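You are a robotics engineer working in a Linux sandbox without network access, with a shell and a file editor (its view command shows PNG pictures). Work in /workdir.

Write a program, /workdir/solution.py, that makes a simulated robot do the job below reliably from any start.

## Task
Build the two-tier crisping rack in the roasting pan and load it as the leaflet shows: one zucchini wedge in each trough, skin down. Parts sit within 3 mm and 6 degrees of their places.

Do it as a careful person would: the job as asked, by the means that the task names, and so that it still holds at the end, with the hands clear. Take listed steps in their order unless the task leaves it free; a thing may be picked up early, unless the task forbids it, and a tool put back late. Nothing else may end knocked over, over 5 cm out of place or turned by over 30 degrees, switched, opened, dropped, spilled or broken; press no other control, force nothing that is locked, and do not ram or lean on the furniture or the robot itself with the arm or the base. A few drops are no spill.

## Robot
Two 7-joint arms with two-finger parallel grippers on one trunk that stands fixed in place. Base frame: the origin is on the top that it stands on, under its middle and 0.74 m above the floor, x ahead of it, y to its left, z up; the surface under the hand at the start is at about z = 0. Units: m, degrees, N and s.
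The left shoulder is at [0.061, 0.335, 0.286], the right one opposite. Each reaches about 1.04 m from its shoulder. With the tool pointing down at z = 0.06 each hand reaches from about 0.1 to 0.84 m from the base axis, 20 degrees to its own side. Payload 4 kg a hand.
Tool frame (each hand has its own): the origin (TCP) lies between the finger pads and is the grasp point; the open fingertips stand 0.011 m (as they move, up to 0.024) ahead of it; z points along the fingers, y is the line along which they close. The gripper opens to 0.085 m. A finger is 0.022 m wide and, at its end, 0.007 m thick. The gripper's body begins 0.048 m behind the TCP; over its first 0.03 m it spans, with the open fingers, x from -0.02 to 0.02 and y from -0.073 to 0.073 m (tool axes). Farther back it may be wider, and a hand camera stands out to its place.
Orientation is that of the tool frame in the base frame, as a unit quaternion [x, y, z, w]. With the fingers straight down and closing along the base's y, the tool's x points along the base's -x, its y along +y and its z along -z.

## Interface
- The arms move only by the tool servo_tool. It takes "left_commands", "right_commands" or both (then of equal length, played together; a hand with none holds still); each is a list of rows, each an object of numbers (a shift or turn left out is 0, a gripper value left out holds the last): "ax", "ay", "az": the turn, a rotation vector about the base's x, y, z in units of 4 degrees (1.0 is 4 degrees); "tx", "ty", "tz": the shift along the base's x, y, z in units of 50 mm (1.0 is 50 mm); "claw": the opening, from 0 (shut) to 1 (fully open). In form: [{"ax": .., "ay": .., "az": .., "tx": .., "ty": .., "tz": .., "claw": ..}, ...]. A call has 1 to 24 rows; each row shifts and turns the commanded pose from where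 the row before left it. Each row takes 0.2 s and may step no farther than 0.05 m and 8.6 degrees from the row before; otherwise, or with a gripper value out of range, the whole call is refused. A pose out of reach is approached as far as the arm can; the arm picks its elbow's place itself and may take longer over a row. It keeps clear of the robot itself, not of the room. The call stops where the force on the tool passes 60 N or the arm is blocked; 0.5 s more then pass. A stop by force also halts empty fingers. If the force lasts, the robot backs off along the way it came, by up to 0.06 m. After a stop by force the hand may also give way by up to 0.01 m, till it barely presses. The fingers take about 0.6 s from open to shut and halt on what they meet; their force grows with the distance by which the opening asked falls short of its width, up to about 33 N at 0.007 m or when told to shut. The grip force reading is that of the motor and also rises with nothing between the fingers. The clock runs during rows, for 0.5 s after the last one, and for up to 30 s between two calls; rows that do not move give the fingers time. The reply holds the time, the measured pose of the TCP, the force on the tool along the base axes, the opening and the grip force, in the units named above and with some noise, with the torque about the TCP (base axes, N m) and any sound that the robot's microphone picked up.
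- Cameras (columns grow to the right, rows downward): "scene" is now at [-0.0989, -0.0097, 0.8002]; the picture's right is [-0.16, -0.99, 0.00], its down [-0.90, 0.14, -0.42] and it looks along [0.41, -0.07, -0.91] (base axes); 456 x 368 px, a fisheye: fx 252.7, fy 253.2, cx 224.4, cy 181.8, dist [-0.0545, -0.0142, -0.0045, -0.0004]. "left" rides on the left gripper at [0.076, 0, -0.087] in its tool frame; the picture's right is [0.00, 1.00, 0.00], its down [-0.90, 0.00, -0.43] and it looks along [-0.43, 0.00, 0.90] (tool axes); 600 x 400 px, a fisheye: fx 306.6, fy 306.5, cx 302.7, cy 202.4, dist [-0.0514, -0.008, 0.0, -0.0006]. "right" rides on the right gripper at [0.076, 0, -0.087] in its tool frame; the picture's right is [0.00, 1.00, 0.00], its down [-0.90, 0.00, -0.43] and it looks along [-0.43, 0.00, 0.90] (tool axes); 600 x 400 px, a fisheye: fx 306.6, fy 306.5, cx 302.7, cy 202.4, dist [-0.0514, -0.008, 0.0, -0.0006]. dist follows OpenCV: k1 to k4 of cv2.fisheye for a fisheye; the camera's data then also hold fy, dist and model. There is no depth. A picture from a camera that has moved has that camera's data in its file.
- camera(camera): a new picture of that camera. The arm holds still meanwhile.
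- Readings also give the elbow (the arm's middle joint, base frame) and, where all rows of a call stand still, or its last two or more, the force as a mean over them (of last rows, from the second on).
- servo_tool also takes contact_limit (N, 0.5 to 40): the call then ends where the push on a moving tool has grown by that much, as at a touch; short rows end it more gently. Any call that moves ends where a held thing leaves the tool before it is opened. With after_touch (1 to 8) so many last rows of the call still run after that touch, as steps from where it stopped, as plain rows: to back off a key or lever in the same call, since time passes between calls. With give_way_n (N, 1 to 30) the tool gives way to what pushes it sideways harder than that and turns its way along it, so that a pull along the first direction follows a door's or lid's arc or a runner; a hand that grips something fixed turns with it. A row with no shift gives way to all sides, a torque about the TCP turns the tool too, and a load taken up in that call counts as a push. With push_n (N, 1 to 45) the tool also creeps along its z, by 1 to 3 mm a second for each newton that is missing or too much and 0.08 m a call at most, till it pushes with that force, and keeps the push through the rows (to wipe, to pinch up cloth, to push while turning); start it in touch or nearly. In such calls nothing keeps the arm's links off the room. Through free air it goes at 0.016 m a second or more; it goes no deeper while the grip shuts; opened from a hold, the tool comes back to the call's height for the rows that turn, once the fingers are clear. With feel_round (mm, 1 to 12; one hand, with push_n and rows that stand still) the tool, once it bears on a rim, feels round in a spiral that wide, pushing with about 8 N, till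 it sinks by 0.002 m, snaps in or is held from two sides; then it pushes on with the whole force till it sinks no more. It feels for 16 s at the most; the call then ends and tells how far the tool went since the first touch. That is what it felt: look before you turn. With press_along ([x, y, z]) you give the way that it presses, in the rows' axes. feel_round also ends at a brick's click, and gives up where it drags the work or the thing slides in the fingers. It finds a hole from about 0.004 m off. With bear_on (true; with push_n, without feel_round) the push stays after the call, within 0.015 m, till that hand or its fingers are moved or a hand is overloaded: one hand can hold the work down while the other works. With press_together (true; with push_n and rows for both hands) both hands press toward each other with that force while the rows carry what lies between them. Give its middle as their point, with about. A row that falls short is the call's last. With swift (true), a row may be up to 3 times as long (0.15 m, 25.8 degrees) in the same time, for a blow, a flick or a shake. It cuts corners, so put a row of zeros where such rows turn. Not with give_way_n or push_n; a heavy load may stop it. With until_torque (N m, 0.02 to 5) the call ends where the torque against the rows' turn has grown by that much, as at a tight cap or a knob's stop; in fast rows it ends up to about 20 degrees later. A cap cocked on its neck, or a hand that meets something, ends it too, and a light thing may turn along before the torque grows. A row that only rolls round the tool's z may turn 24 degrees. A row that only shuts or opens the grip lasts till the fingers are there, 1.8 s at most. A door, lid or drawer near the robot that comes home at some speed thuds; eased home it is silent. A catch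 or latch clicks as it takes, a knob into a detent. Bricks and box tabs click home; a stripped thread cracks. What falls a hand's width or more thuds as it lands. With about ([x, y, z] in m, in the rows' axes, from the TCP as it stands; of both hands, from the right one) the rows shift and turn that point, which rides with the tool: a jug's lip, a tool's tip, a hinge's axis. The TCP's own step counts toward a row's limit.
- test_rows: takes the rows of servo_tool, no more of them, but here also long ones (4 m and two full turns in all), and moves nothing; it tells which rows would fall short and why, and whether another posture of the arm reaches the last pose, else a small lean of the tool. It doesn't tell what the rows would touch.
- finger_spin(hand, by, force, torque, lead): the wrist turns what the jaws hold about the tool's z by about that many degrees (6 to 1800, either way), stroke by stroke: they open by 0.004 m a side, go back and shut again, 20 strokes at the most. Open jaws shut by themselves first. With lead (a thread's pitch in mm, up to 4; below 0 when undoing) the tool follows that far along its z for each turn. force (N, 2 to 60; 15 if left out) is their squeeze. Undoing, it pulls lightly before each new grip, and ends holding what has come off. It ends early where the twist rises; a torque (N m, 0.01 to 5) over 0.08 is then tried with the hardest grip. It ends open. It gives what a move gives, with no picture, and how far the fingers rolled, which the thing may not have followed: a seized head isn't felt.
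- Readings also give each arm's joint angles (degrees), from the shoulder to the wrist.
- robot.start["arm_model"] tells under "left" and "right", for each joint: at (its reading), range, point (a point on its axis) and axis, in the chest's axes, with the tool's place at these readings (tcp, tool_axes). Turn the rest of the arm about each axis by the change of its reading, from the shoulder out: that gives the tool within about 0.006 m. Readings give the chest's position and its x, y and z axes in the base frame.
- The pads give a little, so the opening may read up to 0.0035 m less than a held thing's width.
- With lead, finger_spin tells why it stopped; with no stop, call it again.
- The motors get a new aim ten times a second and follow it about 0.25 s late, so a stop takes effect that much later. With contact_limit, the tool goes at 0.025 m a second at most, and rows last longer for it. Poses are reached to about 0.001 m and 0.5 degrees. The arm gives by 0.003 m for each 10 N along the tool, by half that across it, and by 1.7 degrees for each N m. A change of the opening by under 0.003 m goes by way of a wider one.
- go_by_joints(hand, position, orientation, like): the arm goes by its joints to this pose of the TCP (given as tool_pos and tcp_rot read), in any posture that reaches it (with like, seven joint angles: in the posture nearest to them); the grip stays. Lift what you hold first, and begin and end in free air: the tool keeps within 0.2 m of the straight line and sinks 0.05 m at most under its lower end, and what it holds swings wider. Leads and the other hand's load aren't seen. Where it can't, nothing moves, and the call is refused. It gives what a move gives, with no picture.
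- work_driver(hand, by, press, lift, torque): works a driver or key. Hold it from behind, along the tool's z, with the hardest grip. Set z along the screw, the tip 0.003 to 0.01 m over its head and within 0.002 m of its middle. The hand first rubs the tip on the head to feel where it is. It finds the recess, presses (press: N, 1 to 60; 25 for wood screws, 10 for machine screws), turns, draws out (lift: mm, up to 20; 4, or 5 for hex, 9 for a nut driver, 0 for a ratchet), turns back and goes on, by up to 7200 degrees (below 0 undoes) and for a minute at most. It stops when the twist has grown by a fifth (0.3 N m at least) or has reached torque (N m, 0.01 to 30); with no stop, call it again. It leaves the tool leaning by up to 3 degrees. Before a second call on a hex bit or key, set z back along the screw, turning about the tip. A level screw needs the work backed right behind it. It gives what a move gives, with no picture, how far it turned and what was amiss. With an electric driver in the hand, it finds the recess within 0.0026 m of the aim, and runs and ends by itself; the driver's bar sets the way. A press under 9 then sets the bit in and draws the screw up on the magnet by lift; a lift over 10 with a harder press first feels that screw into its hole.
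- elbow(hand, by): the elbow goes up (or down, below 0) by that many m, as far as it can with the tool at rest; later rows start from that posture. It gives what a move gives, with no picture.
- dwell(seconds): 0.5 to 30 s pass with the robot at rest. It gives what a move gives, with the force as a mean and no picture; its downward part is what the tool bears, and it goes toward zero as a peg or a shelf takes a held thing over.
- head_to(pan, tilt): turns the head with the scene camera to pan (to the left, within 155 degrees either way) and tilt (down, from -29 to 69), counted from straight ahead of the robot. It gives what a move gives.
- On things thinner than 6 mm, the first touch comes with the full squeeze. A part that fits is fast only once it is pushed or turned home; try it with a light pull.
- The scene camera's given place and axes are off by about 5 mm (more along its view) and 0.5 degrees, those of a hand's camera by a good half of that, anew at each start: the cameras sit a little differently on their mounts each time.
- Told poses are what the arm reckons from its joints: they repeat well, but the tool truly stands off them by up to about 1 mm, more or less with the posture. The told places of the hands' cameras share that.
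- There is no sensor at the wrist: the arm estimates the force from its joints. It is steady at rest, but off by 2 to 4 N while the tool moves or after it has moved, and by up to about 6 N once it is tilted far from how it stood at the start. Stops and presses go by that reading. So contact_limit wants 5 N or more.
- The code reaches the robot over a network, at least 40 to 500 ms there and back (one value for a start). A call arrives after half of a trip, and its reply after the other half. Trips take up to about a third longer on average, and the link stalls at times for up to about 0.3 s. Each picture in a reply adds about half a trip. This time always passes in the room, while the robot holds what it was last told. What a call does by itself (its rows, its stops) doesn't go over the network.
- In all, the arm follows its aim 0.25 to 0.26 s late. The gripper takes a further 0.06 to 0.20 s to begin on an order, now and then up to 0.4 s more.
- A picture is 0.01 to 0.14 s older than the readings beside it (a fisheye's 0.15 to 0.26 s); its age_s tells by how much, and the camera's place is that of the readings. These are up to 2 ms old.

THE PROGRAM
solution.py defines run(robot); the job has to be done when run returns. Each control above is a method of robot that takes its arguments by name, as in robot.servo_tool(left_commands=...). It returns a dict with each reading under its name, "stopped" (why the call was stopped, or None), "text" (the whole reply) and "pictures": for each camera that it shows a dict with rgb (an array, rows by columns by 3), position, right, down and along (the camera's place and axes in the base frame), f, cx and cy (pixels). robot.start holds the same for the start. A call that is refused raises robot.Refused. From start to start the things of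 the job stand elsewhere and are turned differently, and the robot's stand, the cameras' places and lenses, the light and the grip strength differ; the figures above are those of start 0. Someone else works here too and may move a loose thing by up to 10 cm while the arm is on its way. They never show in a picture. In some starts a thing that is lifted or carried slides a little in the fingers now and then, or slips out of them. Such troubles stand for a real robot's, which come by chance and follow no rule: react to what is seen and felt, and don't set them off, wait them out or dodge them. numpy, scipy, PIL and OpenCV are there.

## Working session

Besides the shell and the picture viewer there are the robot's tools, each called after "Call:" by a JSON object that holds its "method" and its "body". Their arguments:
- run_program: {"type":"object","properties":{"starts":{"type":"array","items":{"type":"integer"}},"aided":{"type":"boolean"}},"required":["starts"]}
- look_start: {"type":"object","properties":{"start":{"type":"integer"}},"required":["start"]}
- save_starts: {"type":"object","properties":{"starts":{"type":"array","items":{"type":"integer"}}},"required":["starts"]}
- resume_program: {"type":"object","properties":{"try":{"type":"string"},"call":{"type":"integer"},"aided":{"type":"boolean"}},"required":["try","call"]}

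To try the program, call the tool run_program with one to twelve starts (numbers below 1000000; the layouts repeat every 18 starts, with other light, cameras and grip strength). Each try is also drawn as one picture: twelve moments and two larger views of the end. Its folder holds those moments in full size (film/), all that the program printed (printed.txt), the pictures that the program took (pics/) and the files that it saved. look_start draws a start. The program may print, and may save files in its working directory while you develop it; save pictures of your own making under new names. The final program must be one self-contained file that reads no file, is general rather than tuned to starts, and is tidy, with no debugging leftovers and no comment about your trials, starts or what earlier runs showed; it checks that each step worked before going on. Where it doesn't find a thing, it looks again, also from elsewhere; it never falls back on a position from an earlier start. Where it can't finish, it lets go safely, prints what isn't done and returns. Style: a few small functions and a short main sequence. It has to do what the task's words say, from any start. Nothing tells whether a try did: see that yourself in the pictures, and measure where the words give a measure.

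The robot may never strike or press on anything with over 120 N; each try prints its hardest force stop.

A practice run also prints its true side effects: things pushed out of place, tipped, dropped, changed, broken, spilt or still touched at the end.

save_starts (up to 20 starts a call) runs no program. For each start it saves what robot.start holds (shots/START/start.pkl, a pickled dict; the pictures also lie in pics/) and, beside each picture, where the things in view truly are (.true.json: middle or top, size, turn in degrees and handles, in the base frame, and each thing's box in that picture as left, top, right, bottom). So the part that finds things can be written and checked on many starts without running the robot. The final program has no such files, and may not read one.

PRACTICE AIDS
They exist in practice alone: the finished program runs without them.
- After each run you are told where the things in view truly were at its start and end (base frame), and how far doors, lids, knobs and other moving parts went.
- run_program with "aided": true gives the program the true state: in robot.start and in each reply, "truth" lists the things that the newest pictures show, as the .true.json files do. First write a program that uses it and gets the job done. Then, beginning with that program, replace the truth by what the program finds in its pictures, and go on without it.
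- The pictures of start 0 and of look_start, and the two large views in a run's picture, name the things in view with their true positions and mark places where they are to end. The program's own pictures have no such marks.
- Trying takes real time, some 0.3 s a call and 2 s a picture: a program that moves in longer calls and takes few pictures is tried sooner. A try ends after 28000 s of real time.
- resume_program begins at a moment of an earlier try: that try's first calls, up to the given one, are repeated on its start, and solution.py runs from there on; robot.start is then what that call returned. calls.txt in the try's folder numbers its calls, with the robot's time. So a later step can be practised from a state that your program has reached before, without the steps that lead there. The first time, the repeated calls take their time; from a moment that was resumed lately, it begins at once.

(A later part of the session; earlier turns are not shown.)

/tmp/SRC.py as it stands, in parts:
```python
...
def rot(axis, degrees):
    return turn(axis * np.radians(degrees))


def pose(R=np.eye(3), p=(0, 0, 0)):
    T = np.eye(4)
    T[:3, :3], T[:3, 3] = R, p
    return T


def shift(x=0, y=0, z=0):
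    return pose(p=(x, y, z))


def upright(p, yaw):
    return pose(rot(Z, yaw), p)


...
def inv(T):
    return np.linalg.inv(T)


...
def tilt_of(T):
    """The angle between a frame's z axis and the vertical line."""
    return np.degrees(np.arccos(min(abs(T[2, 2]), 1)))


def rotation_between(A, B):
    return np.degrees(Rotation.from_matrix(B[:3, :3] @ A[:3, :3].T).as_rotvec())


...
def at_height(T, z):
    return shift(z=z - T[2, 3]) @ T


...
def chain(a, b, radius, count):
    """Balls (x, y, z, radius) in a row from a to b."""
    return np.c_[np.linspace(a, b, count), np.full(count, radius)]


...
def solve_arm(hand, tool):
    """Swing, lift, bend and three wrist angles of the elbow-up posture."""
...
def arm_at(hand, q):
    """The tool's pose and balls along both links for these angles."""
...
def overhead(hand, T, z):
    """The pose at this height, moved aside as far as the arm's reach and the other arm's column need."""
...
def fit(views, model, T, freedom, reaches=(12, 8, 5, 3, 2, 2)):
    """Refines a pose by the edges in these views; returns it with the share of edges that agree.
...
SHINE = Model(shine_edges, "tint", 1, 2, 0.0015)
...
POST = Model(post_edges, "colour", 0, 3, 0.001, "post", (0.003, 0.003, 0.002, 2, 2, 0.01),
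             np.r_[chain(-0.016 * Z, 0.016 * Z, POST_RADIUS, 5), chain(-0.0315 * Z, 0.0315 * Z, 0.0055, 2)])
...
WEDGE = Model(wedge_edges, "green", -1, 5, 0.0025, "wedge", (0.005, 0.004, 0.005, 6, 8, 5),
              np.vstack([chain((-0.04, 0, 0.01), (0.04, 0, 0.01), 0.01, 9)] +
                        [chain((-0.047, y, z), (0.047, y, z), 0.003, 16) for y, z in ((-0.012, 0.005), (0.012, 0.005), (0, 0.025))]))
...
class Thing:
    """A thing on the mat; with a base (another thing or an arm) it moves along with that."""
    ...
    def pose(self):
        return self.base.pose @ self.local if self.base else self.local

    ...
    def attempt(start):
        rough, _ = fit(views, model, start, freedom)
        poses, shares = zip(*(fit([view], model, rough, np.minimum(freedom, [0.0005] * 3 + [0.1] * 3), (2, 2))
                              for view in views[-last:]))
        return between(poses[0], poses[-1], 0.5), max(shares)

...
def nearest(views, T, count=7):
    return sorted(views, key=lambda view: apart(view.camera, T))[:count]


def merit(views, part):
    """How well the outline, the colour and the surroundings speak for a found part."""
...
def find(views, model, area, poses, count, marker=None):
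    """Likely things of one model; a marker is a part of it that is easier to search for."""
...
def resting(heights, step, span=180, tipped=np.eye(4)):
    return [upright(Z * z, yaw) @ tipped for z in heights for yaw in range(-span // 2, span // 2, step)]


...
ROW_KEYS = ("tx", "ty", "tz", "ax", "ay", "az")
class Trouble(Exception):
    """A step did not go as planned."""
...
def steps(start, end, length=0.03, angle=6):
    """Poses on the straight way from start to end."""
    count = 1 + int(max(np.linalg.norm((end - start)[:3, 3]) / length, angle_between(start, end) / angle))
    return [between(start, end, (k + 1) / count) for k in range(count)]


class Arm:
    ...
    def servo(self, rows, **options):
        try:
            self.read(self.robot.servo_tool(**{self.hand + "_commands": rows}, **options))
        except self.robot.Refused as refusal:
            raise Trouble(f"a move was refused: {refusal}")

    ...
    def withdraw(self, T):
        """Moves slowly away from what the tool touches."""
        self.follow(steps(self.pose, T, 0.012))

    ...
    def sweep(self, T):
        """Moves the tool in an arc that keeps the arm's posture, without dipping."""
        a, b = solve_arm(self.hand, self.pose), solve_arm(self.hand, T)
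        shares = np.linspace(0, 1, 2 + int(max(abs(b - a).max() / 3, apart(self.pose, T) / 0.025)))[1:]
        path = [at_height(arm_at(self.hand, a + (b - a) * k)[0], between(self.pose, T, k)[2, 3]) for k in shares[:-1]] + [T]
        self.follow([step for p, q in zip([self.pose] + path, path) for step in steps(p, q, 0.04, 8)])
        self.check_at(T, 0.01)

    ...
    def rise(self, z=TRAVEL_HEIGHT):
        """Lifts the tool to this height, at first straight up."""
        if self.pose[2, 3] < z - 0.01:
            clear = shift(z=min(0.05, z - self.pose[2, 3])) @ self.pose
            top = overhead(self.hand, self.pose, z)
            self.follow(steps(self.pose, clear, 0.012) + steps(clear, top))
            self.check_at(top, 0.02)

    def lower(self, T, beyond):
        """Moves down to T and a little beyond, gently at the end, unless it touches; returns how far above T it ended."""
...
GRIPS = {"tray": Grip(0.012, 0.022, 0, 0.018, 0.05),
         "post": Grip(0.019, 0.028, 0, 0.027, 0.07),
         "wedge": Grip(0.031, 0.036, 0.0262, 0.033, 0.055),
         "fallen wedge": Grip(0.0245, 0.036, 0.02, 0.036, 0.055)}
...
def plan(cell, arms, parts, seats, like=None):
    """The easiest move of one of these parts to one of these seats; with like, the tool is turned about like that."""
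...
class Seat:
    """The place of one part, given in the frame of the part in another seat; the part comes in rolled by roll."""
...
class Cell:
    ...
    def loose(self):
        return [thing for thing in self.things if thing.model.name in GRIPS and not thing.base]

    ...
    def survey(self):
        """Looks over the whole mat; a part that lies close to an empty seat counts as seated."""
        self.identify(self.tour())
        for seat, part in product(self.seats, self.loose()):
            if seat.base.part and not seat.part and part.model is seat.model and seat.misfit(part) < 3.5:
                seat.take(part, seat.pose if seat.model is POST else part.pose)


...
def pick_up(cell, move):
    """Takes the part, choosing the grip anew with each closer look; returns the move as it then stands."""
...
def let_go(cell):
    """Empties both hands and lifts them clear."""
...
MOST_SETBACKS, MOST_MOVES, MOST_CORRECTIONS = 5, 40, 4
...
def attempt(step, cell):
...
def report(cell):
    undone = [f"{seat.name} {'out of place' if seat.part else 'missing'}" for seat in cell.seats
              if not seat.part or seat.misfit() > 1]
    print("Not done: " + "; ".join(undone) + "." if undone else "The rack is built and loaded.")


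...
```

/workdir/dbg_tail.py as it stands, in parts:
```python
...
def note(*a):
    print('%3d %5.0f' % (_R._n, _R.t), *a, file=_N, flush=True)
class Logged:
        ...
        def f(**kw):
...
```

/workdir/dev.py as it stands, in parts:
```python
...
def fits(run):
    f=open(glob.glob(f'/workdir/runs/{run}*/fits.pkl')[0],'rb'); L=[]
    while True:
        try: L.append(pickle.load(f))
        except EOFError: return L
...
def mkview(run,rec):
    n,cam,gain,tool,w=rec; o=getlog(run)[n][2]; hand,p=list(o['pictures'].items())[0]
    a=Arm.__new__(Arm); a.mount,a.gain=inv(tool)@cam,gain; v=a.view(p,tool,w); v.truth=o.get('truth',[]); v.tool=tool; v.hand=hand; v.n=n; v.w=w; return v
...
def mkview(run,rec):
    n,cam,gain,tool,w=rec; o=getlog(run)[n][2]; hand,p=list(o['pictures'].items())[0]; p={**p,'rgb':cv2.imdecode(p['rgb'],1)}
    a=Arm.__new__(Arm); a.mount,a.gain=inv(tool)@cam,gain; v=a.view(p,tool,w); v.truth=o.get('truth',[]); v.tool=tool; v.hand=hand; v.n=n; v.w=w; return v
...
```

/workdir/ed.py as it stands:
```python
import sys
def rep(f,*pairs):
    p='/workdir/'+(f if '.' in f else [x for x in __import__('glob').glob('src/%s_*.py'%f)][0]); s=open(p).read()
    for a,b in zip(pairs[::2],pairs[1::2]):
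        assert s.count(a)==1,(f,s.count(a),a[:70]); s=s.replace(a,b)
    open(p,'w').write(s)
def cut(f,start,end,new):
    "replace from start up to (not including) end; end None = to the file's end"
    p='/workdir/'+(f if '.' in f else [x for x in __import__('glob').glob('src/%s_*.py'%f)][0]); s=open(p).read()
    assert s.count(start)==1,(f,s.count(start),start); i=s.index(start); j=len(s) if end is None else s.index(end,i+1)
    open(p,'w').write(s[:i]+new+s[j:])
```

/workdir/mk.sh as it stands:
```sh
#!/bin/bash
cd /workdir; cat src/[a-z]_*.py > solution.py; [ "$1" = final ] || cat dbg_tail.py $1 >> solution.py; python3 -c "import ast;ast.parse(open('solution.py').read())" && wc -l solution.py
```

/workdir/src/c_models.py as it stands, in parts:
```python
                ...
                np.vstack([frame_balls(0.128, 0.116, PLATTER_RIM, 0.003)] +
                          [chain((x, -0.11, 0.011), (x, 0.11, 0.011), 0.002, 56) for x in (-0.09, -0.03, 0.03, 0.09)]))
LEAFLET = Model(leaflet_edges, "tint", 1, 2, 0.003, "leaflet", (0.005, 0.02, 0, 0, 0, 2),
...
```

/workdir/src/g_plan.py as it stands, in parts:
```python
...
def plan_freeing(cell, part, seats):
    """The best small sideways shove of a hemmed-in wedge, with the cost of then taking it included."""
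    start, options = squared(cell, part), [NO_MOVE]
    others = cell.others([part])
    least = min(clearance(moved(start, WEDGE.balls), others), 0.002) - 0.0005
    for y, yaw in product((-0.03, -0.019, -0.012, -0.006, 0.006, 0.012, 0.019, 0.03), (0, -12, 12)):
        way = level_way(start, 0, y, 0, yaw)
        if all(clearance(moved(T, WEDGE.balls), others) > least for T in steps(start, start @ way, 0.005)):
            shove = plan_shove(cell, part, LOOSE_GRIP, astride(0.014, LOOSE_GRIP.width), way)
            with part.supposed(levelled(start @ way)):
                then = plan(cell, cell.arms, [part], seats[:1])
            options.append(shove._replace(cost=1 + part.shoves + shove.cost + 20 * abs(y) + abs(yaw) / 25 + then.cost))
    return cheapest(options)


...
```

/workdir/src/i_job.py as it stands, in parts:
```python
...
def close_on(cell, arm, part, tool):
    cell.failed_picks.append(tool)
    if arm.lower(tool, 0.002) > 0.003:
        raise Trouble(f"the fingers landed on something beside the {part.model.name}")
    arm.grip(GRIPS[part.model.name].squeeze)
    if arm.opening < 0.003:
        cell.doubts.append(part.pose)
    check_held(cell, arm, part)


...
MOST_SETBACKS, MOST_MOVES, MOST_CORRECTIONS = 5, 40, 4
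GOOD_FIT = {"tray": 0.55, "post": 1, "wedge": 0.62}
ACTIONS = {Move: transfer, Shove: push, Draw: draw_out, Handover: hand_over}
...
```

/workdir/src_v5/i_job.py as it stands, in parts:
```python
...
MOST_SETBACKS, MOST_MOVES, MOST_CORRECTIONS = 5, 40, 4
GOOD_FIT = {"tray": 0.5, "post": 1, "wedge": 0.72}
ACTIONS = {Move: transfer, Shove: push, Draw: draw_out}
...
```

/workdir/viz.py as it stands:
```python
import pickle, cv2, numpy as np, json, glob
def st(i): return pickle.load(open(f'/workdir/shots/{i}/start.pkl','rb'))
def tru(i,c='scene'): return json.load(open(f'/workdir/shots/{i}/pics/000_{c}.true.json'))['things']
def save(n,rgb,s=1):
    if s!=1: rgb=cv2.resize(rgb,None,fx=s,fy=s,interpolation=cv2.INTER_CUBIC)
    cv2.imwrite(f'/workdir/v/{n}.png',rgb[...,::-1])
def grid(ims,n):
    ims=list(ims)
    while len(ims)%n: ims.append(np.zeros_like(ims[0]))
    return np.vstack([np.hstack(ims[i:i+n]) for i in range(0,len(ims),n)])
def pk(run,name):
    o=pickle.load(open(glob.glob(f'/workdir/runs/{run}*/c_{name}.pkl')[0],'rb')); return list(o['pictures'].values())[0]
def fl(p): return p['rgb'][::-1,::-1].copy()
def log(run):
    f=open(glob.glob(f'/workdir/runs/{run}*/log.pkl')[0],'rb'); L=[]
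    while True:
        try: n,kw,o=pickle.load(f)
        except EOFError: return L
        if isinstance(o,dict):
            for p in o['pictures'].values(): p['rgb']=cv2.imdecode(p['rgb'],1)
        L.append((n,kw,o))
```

View /workdir/v/a.png

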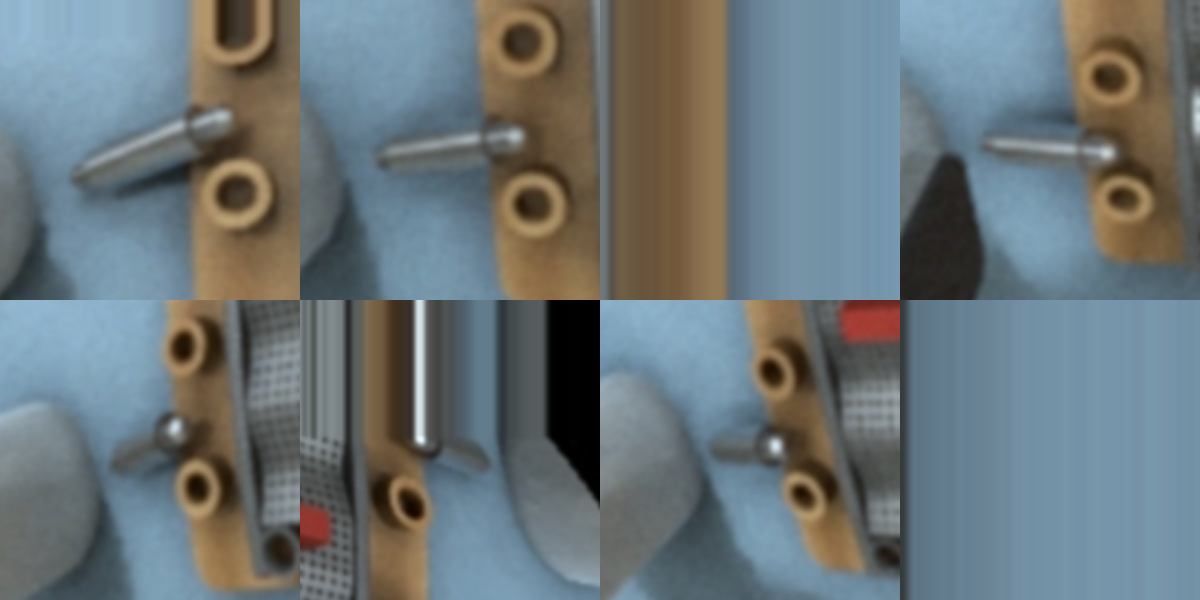

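```bash
cd /workdir && for f in runs/05[04]*/notes.txt; do grep "insp .*r tray misfit\|SHOVE tray" $f | grep -v "wedge on" | awk '/SHOVE/{print prev " || " $5; getline; print "     -> " $0; } {prev=$0}' | cut -c1-100; done | paste - - | sed 's/ insp//g; s/tray misfit//g' | cut -c10-170; cat src/d_find.py; sed -n 1,140p src/b_view.py | grep -n "def fit" -A62
```

```text
  lower  0.59 [0.6, 1.1, 0.4] [-0.1, -0.1, 0.3] || right	     -> 300   464  lower  0.13 [-0.2, 0.1, 0.3] [-0.2, -0.0, -0.1]
  lower  0.71 [0.1, 1.8, 0.1] [-0.0, 0.0, -0.2] || left	     -> 332   520  lower  0.29 [0.2, -0.6, 0.1] [-0.2, -0.2, -0.1]
  lower  0.84 [-0.3, -2.0, 0.7] [0.0, -0.3, -0.3] || left	     -> 521   856  lower  0.20 [-0.1, -0.3, 0.2] [-0.2, -0.2, 0.1]
  lower  0.87 [0.7, 1.6, -0.3] [-0.1, -0.2, -0.5] || right	     -> 253   388  lower  0.47 [-0.8, 0.5, -0.5] [-0.0, -0.2, -0.2]
  lower  0.56 [-0.6, -0.3, -0.0] [-0.0, -0.2, -0.4] || right	     -> 435   681  lower  0.33 [0.1, 0.4, -0.3] [-0.1, -0.3, 0.3]
  upper  0.62 [0.5, 1.4, -0.2] [-0.1, -0.3, 0.2] || right	     -> 506   790  upper  0.27 [0.5, 0.6, -0.0] [-0.0, -0.3, -0.0]
  lower  0.74 [-0.4, -1.3, -0.3] [-0.2, 0.2, 0.5] || left	     -> 615  1031  lower  0.38 [0.7, 0.6, -0.2] [-0.3, 0.4, 0.1]
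  lower  0.94 [0.9, 2.4, -0.2] [-0.3, 0.4, 0.2] || left	     -> 702  1172  lower  0.27 [-0.3, 0.7, -0.3] [-0.2, 0.5, 0.0]
  lower  1.37 [1.0, 3.9, -0.1] [0.0, -0.1, -0.1] || left	     -> 452   815  lower  0.52 [0.3, 1.3, -0.4] [-0.0, -0.1, 0.1]
  upper  0.64 [0.7, 1.8, -0.4] [0.0, -0.1, -0.0] || left	     -> 623  1066  upper  0.15 [-0.2, 0.2, -0.5] [-0.0, -0.3, -0.0]
  lower  1.36 [-0.7, 3.9, -0.3] [0.0, -0.0, -0.1] || left	     -> 250   394  lower  0.42 [0.9, -0.4, -0.5] [0.1, 0.0, -0.1]
  lower  0.68 [1.6, -0.2, -0.1] [0.0, -0.2, -0.2] || left	     -> 436   680  lower  0.39 [-0.5, -0.7, -0.8] [-0.1, 0.0, -0.2]
  upper  0.69 [0.3, -1.9, -0.8] [0.1, -0.1, -0.2] || left	     -> 728  1122  upper  0.27 [-0.2, 0.0, -0.7] [0.1, -0.2, -0.3]
  lower  0.87 [0.2, 2.5, 0.3] [-0.3, -0.1, 0.1] || left	     -> 253   397  lower  0.44 [0.9, 0.4, 0.4] [-0.3, -0.1, -0.1]
  lower  0.62 [1.0, 0.4, -0.0] [0.0, 0.0, -0.3] || left	     -> 412   669  lower  0.41 [-0.6, 0.4, -0.1] [-0.1, 0.1, 0.2]
  lower  1.35 [-0.2, 4.0, -0.1] [0.1, -0.3, 0.0] || right	     -> 247   395  lower  0.28 [0.4, 0.0, -0.2] [0.1, -0.3, -0.2]
  lower  0.91 [1.0, 1.9, 0.3] [-0.0, -0.4, -0.3] || right	     -> 617  1010  lower  0.16 [-0.0, -0.4, -0.3] [-0.1, -0.3, 0.0]
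  upper  0.58 [0.0, -1.0, -0.5] [-0.4, -0.2, 0.5] || right	     -> 414   626  upper  0.21 [0.2, -0.5, -0.1] [-0.4, -0.1, 0.0]
  lower  0.81 [-0.2, 1.8, 0.2] [0.2, -0.1, -0.4] || right	     -> 127   184  lower  0.56 [-0.2, 0.6, 0.4] [0.1, -0.2, -0.5]
  lower  0.56 [-0.2, 0.6, 0.4] [0.1, -0.2, -0.5] || right	     -> 156   220  lower  0.45 [-0.3, 0.9, 0.2] [0.1, -0.2, 0.2]
  lower  0.84 [-0.5, 2.4, 0.4] [0.2, -0.2, 0.0] || right	     -> 311   452  lower  0.58 [-0.2, 1.6, 0.2] [0.2, -0.1, 0.1]
  lower  0.58 [-0.2, 1.6, 0.2] [0.2, -0.1, 0.1] || right	     -> 342   489  lower  0.34 [0.5, 0.4, 0.3] [0.2, -0.2, -0.2]


# ---------------------------------------------------------------- finding things

MAT_COLOUR = np.array([115, 145, 165])


def calibrate(pictures, mount):
    """A hand camera's true mount, from its own finger pads, and its colour gain, from the mat."""
    views = [View(picture, mount) for picture in pictures]
    colours, blue = (np.concatenate([getattr(v, k)[(v.clear > 0) & (v.grey > 50)] for v in views]) for k in ("colour", "blue"))
    gain = MAT_COLOUR / np.median(colours[blue > np.percentile(blue, 92) - 5], axis=0)
    view = View({**pictures[0], "rgb": np.max([picture["rgb"] for picture in pictures], axis=0)}, mount, gain)
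    grey, view.grey = view.grey, np.minimum(view.grey, 90)
    pads, _ = fit([view], PADS, pose(p=HAND_CAMERA), [0.004] * 3 + [0.3] * 3, (20, 14, 10, 6, 4))
    view.grey = grey
    pads, share = fit([view], PADS, pads, [0.004] * 3 + [0.2] * 3, (3, 2, 2))
    return pose(p=HAND_CAMERA) @ inv(pads) @ mount, gain, share


def plane(area, z, cell):
    """A grid of points at one height over an area (lowest and highest x, y)."""
    xs, ys = (np.arange(low, high, cell) for low, high in np.transpose(area))
    return np.stack(np.broadcast_arrays(xs[:, None], ys[None], float(z)), -1)


def direction(x, y, sign):
    """An edge's direction as a complex number; without a sign, opposite directions count alike."""
    return (x + 1j * y) ** (1 if sign else 2)


def edge_map(views, model, points, cell):
    """The edge directions that the views agree on at these points."""
    total, count = np.zeros(points.shape[:2], np.complex64), np.full(points.shape[:2], 0.5, np.float32)
    for view in views:
        uv, ray = view.project(points), view.camera[:3, 3] - points
        weight = np.clip(4 * ray[..., 2] / np.linalg.norm(ray, axis=2) - 2.2, 0, 1) * (sample(view.clear, uv) > 0.99)
        image = cv2.GaussianBlur(sample(getattr(view, model.channel), uv), (0, 0), model.blur / cell)
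        slope = direction(*np.gradient(np.atleast_3d(image), axis=(0, 1)), model.sign).sum(2)
        total, count = total + weight * slope / (abs(slope) + direction(model.contrast, 0, model.sign).real), count + weight
    return (model.sign or 1) * total / count


def search(views, model, area, poses, count):
    """The best few matches for the model's outline from above, anywhere in the area, in one of these poses."""
    cell, maps, scores = 1.5 * model.blur, {}, []
    for T in poses:
        edges = model.edges(apply(inv(T), (0, 0, 10)))
        places, outward = apply(T, edges[:, :3]), unit(edges[:, 6:] @ T[:2, :3].T)
        z = round(np.median(places[:, 2]), 3)
        points = plane(area, z, cell)
        if z not in maps:
            maps[z] = edge_map(views, model, points, cell)
        cells = np.int32(np.round(places[:, :2] / cell))
        middle = abs(cells).max()
        kernel = np.zeros((2 * middle + 1,) * 2, complex)
        np.add.at(kernel, tuple((cells + middle).T), direction(*outward.T, model.sign) / len(cells))
        scores.append(sum(cv2.filter2D(np.float32(part(maps[z])), -1, part(kernel).copy(), borderType=cv2.BORDER_CONSTANT)
                          for part in (np.real, np.imag)))
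    best, which = np.max(scores, axis=0), np.argmax(scores, axis=0)
    found = []
    for _ in range(count):
        i, j = np.unravel_index(best.argmax(), best.shape)
        found.append((shift(*points[i, j, :2]) @ poses[which[i, j]], float(best[i, j])))
        cv2.circle(best, (int(j), int(i)), int(0.018 / cell), -1, -1)
    return found
114:def fit(views, model, T, freedom, reaches=(12, 8, 5, 3, 2, 2)):
115-    """Refines a pose by the edges in these views; returns it with the share of edges that agree.
116-
117-    freedom: how far the first guess may be off, along (m) and about (degrees) the model's own axes."""
118-    scale = np.r_[freedom[:3], np.radians(freedom[3:])]
119-    total, share = np.zeros(6), 0.0
120-    for reach in reaches:
121-        rows = []
122-        for view in views:
123-            found = find_edges(view, model, T, reach)
124-            if found is not None:
125-                points, normal, offset, weight = found
126-                across = [(view.project(apply(T @ nudge(step), points)) * normal).sum(1) for step in 1e-5 * np.eye(7, 6)]
127-                rows.append(np.c_[(np.array(across[:6]) - across[6]).T * scale / 1e-5, offset, weight])
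128-        if sum(map(len, rows)) < 12:
129-            return T, 0.0
130-        J, offset, weight = np.split(np.vstack(rows), (6, 7), axis=1)
131-        step = np.zeros((6, 1))
132-        for width in (1, 0.5, 0.3, 0.25):
133-            w = 0.5 * weight / (1 + ((offset - J @ step) / (width * reach)) ** 2) ** 2
134-            step = np.linalg.solve(J.T @ (w * J) + np.eye(6), J.T @ (w * offset) - total[:, None])
135-        total += step[:, 0]
136-        T = T @ nudge(step[:, 0] * scale)
137-        share = float(np.mean(weight * (abs(offset - J @ step) < 1)))
138-    return T, share
139-
140-
```

```bash
cd /workdir && cat > t87.py <<'E'
from dev import *
run='054_start79'
for sv in [f for f in fits(run) if f['name']=='survey'][1:]:
    V=[mkview(run,r) for r in sv['views']]; r,l=sv['edges']; area=[(0.03,r+0.02),(0.6,l-0.02)]
    t=time.time()
    poses=resting((0.017,0.032),8,360,pose(rot(Y,72)))
    F=find(V,POST,area,poses,20,SHINE)
    for p in F: p.m=merit(V,p)
    print('%.1fs'%(time.time()-t),[(k,p.pose[:3,3].round(3).tolist(),round(tilt_of(p.pose)),round(p.share,2),round(p.m,2)) for k,p in sorted(enumerate(F),key=lambda p:-p[1].m)[:4]])
    print('   near',[(k,p.pose[:3,3].round(3).tolist(),round(tilt_of(p.pose)),round(p.share,2),round(p.m,2)) for k,p in enumerate(F) if np.hypot(*(p.pose[:2,3]-(0.159,-0.319)))<0.03])
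    for yaw in (-20,160):
        T=upright((0.159,-0.319,0.017),yaw)@pose(rot(Y,70)); T,s=fit(nearest(V,T),POST,T,POST.freedom,(5,3,2,2)); print('   true',yaw,T[:3,3],s,merit(V,Thing(POST,T,s)))
E
python3 t87.py
```

```text
3.2s [(16, [0.175, -0.245, 0.014], 73, 0.49, np.float64(0.23)), (8, [0.175, -0.26, 0.015], 73, 0.49, np.float64(0.23)), (10, [0.149, -0.325, 0.008], 71, 0.48, np.float64(0.15)), (13, [0.177, -0.19, 0.015], 71, 0.45, np.float64(0.12))]
   near [(10, [0.149, -0.325, 0.008], 71, 0.48, np.float64(0.15)), (17, [0.178, -0.311, 0.018], 70, 0.41, np.float64(0.07))]
   true -20 [ 0.1603 -0.3196  0.0164] 0.4628732023403091 0.09935938876521655
   true 160 [ 0.1576 -0.319   0.0137] 0.44571492685513064 0.1109800712362673
3.2s [(14, [0.177, -0.251, 0.017], 73, 0.45, np.float64(0.18)), (13, [0.176, -0.202, 0.014], 73, 0.45, np.float64(0.17)), (19, [0.178, -0.186, 0.016], 73, 0.46, np.float64(0.17)), (18, [0.149, -0.325, 0.009], 71, 0.47, np.float64(0.16))]
   near [(18, [0.149, -0.325, 0.009], 71, 0.47, np.float64(0.16))]
   true -20 [ 0.1601 -0.319   0.0175] 0.43691009475817133 0.08405606301998597
   true 160 [ 0.1582 -0.319   0.0153] 0.39692762501445816 0.041258295947997785
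3.0s [(13, [0.146, -0.324, 0.005], 70, 0.51, np.float64(0.22)), (18, [0.176, -0.177, 0.015], 73, 0.45, np.float64(0.18)), (17, [0.176, -0.203, 0.015], 73, 0.41, np.float64(0.17)), (8, [0.175, -0.254, 0.016], 72, 0.43, np.float64(0.15))]
   near [(13, [0.146, -0.324, 0.005], 70, 0.51, np.float64(0.22))]
   true -20 [ 0.1604 -0.3193  0.0167] 0.46451219531508897 0.10604136432752045
   true 160 [ 0.1578 -0.3197  0.0139] 0.4130691465843155 0.06163957591926394
3.2s [(11, [0.175, -0.252, 0.013], 71, 0.47, np.float64(0.19)), (12, [0.151, -0.325, 0.01], 71, 0.51, np.float64(0.17)), (10, [0.176, -0.192, 0.015], 73, 0.46, np.float64(0.14)), (7, [0.282, 0.009, 0.016], 75, 0.67, np.float64(0.09))]
   near [(12, [0.151, -0.325, 0.01], 71, 0.51, np.float64(0.17)), (19, [0.177, -0.31, 0.013], 72, 0.42, np.float64(0.08))]
   true -20 [ 0.1586 -0.32    0.0172] 0.4306325742176601 0.07170359658519371
   true 160 [ 0.1577 -0.3194  0.0149] 0.4094276272437789 0.07161153314854068
```

```bash
cd /workdir && cat > e12.py <<'E'
from ed import *
rep('c','chain((x, -0.11, 0.011), (x, 0.11, 0.011), 0.002, 56)','chain((x, -0.11, 0.0105), (x, 0.11, 0.0105), 0.0028, 56)')
rep('g','(-0.03, -0.019, -0.012, -0.006, 0.006, 0.012, 0.019, 0.03)','(-0.03, -0.019, -0.012, -0.007, -0.003, 0.003, 0.007, 0.012, 0.019, 0.03)')
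rep('i','''    cell.failed_picks.append(tool)
    if arm.lower(tool, 0.002) > 0.003:
        raise Trouble(f"the fingers landed on something beside the {part.model.name}")
    arm.grip(GRIPS[part.model.name].squeeze)
''','''    """Lowers the fingers round a part, narrowed if they land on something beside it, and shuts them."""
    grip = GRIPS[part.model.name]
    cell.failed_picks.append(tool)
    if arm.lower(tool, 0.002) > 0.003:
        arm.withdraw(shift(z=0.002) @ arm.pose)
        arm.grip(grip.width + 0.0005)
        if arm.lower(tool, 0.002) > 0.003:
            raise Trouble(f"the fingers landed on something beside the {part.model.name}")
    arm.grip(grip.squeeze)
''','"tray": 0.55, "post": 1','"tray": 0.5, "post": 1')
E
python3 e12.py; cat > xdrop.py <<'E'
def drop_some(cell, seed, kinds):
    rng = np.random.default_rng(seed); done = []
    for model in kinds:
        parts = [p for p in cell.loose() if p.model is model and p not in done and p.in_cloth < 0.3]
        seats = [s for s in cell.stages[2 if model is POST else 1 if model is WEDGE else 0]]
        seats = [seats[rng.integers(len(seats))]]
        if model is not POST and seats[0].part: seats = [Seat(model, 'x', seats[0].base, shift(z=0.062) @ seats[0].offset)]
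        move = plan(cell, cell.arms, parts, seats)
        if not move.arm: continue
        done.append(move.part)
        try: move = pick_up(cell, move)
        except Trouble: let_go(cell); continue
        arm, part = move.arm, move.part
        tool = move.seat.tool(move.placed @ inv(part.local))
        end = overhead(arm.hand, tool @ shift(x=-0.04), arm.pose[2, 3])
        a, b = solve_arm(arm.hand, arm.pose), solve_arm(arm.hand, end); k = rng.uniform(0.1, 1.0)
        at = lambda k: at_height(arm_at(arm.hand, a + (b - a) * min(k, 1))[0], end[2, 3])
        arm.sweep(at(k))
        path = steps(arm.pose, at(k + 0.3), 0.025, 4)[:5]
        arm.servo([dict(zip(ROW_KEYS, np.r_[(q - p)[:3, 3] / 0.05, rotation_between(p, q) / 4].tolist()), claw=(arm.opening + 0.005) / 0.085) for p, q in zip([arm.pose] + path, path)])
        note('DROP', model.name, arm.pose[:3, 3].round(3).tolist())
        arm.taken = None; cell.things.remove(part); arm.rise()
def run(robot):
    global _R
    _R = R = Logged(robot)
    cell = Cell(R); cell.survey()
    drop_some(cell, SEED, KINDS)
    if FINISH:
        setbacks = Counter()
        while max(setbacks.values(), default=0) < MOST_SETBACKS and not attempt(build, cell):
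            attempt(let_go, cell)
            setbacks[sum(seat.part is not None for seat in cell.seats)] += 1
        attempt(Cell.park, cell); report(cell); note('END')
    else: cell.survey()
E
(cat xdrop.py; echo "SEED, KINDS, FINISH = 1, [WEDGE]*3+[POST]*4, False") > x20.py; ./mk.sh x20.py; grep "PICK post" runs/054_start79/notes.txt runs/054_start55/notes.txt runs/054_start68/notes.txt| cut -c1-80
```

```text
1865 solution.py
runs/054_start79/notes.txt:342   489 PICK post left cost 0.2 [0.182, -0.104, 0.0
runs/054_start79/notes.txt:371   538 PICK post left cost 0.3 [0.109, -0.053, 0.0
runs/054_start79/notes.txt:399   580 PICK post right cost 1.3 [0.185, -0.41, 0.0
runs/054_start79/notes.txt:429   631 PICK post left cost 1.5 [0.145, -0.346, 0.0
runs/054_start79/notes.txt:777  1188 PICK post right cost 6.7 [0.172, -0.19, 0.0
runs/054_start55/notes.txt:280   449 PICK post left cost 0.1 [0.168, -0.199, 0.0
runs/054_start55/notes.txt:309   491 PICK post left cost 0.2 [0.107, -0.143, 0.0
runs/054_start55/notes.txt:337   529 PICK post left cost 0.2 [0.109, -0.091, 0.0
runs/054_start55/notes.txt:365   569 PICK post right cost 1.3 [0.107, -0.459, 0.
runs/054_start68/notes.txt:221   344 PICK post left cost 0.2 [0.183, -0.077, 0.0
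runs/054_start68/notes.txt:249   382 PICK post right cost 0.3 [0.208, 0.015, 0.0
runs/054_start68/notes.txt:278   428 PICK post left cost 0.3 [0.115, -0.031, 0.0
runs/054_start68/notes.txt:307   473 PICK post left cost 0.6 [0.136, -0.238, 0.0
```

Call:
{"method": "resume_program", "body": {"try": "054_start79", "call": 342, "aided": true}}

```text
start 79: the program ran to its end; ended at 834 s after 210 calls; force stops 0; side effects: none; picture: runs/055_start79/film.png
truly, at the start (base frame, m): roasting pan middle [0.294, 0.073, 0.012], turned -87.0 degrees; trough tray middle [0.28, -0.25, 0.036], turned -90.0 degrees; zucchini wedge middle [0.372, 0.515, 0.015], turned 98.0 degrees; zucchini wedge middle [0.117, 0.22, 0.015], turned -155.0 degrees; zucchini wedge middle [0.387, 0.396, 0.02], turned -176.0 degrees; zucchini wedge middle [0.223, 0.299, 0.028], turned 131.0 degrees; trough tray middle [0.418, -0.25, 0.036], turned -90.0 degrees; zucchini wedge middle [0.16, 0.415, 0.015], turned 10.0 degrees; zucchini wedge middle [0.26, 0.542, 0.023], turned -167.0 degrees; zucchini wedge middle [0.467, 0.268, 0.015], turned 179.0 degrees; zucchini wedge middle [0.458, 0.141, 0.015], turned 172.0 degrees; rack post middle [0.186, -0.411, 0.037], turned 113.0 degrees; rack post middle [0.144, -0.347, 0.037], turned -144.0 degrees; rack post middle [0.183, -0.104, 0.037], turned 147.0 degrees; rack post middle [0.109, -0.053, 0.037], turned -173.0 degrees; leaflet middle [0.61, 0.075, 0.133], turned -90.0 degrees
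truly, at the end (base frame, m): roasting pan middle [0.294, 0.073, 0.012], turned -87.0 degrees; trough tray middle [0.28, -0.25, 0.036], turned -90.0 degrees; zucchini wedge middle [0.372, 0.515, 0.015], turned 98.0 degrees; zucchini wedge middle [0.296, 0.037, 0.026], turned -88.0 degrees; zucchini wedge middle [0.387, 0.396, 0.02], turned -176.0 degrees; zucchini wedge middle [0.3, -0.014, 0.026], turned 92.0 degrees; trough tray middle [0.294, 0.073, 0.028], turned -87.0 degrees; zucchini wedge middle [0.28, 0.141, 0.034], turned -88.0 degrees; zucchini wedge middle [0.26, 0.542, 0.023], turned -167.0 degrees; zucchini wedge middle [0.295, 0.104, 0.027], turned 93.0 degrees; zucchini wedge middle [0.291, 0.166, 0.027], turned 93.0 degrees; rack post middle [0.275, 0.12, 0.032], turned 93.0 degrees; rack post middle [-0.036, 0.051, 0.01], turned -176.0 degrees; rack post middle [-0.068, 0.031, 0.01], turned -1.0 degrees; rack post middle [0.258, -0.034, 0.028], turned -86.0 degrees; rack board middle [0.33, -0.25, 0.013], turned -90.0 degrees
```

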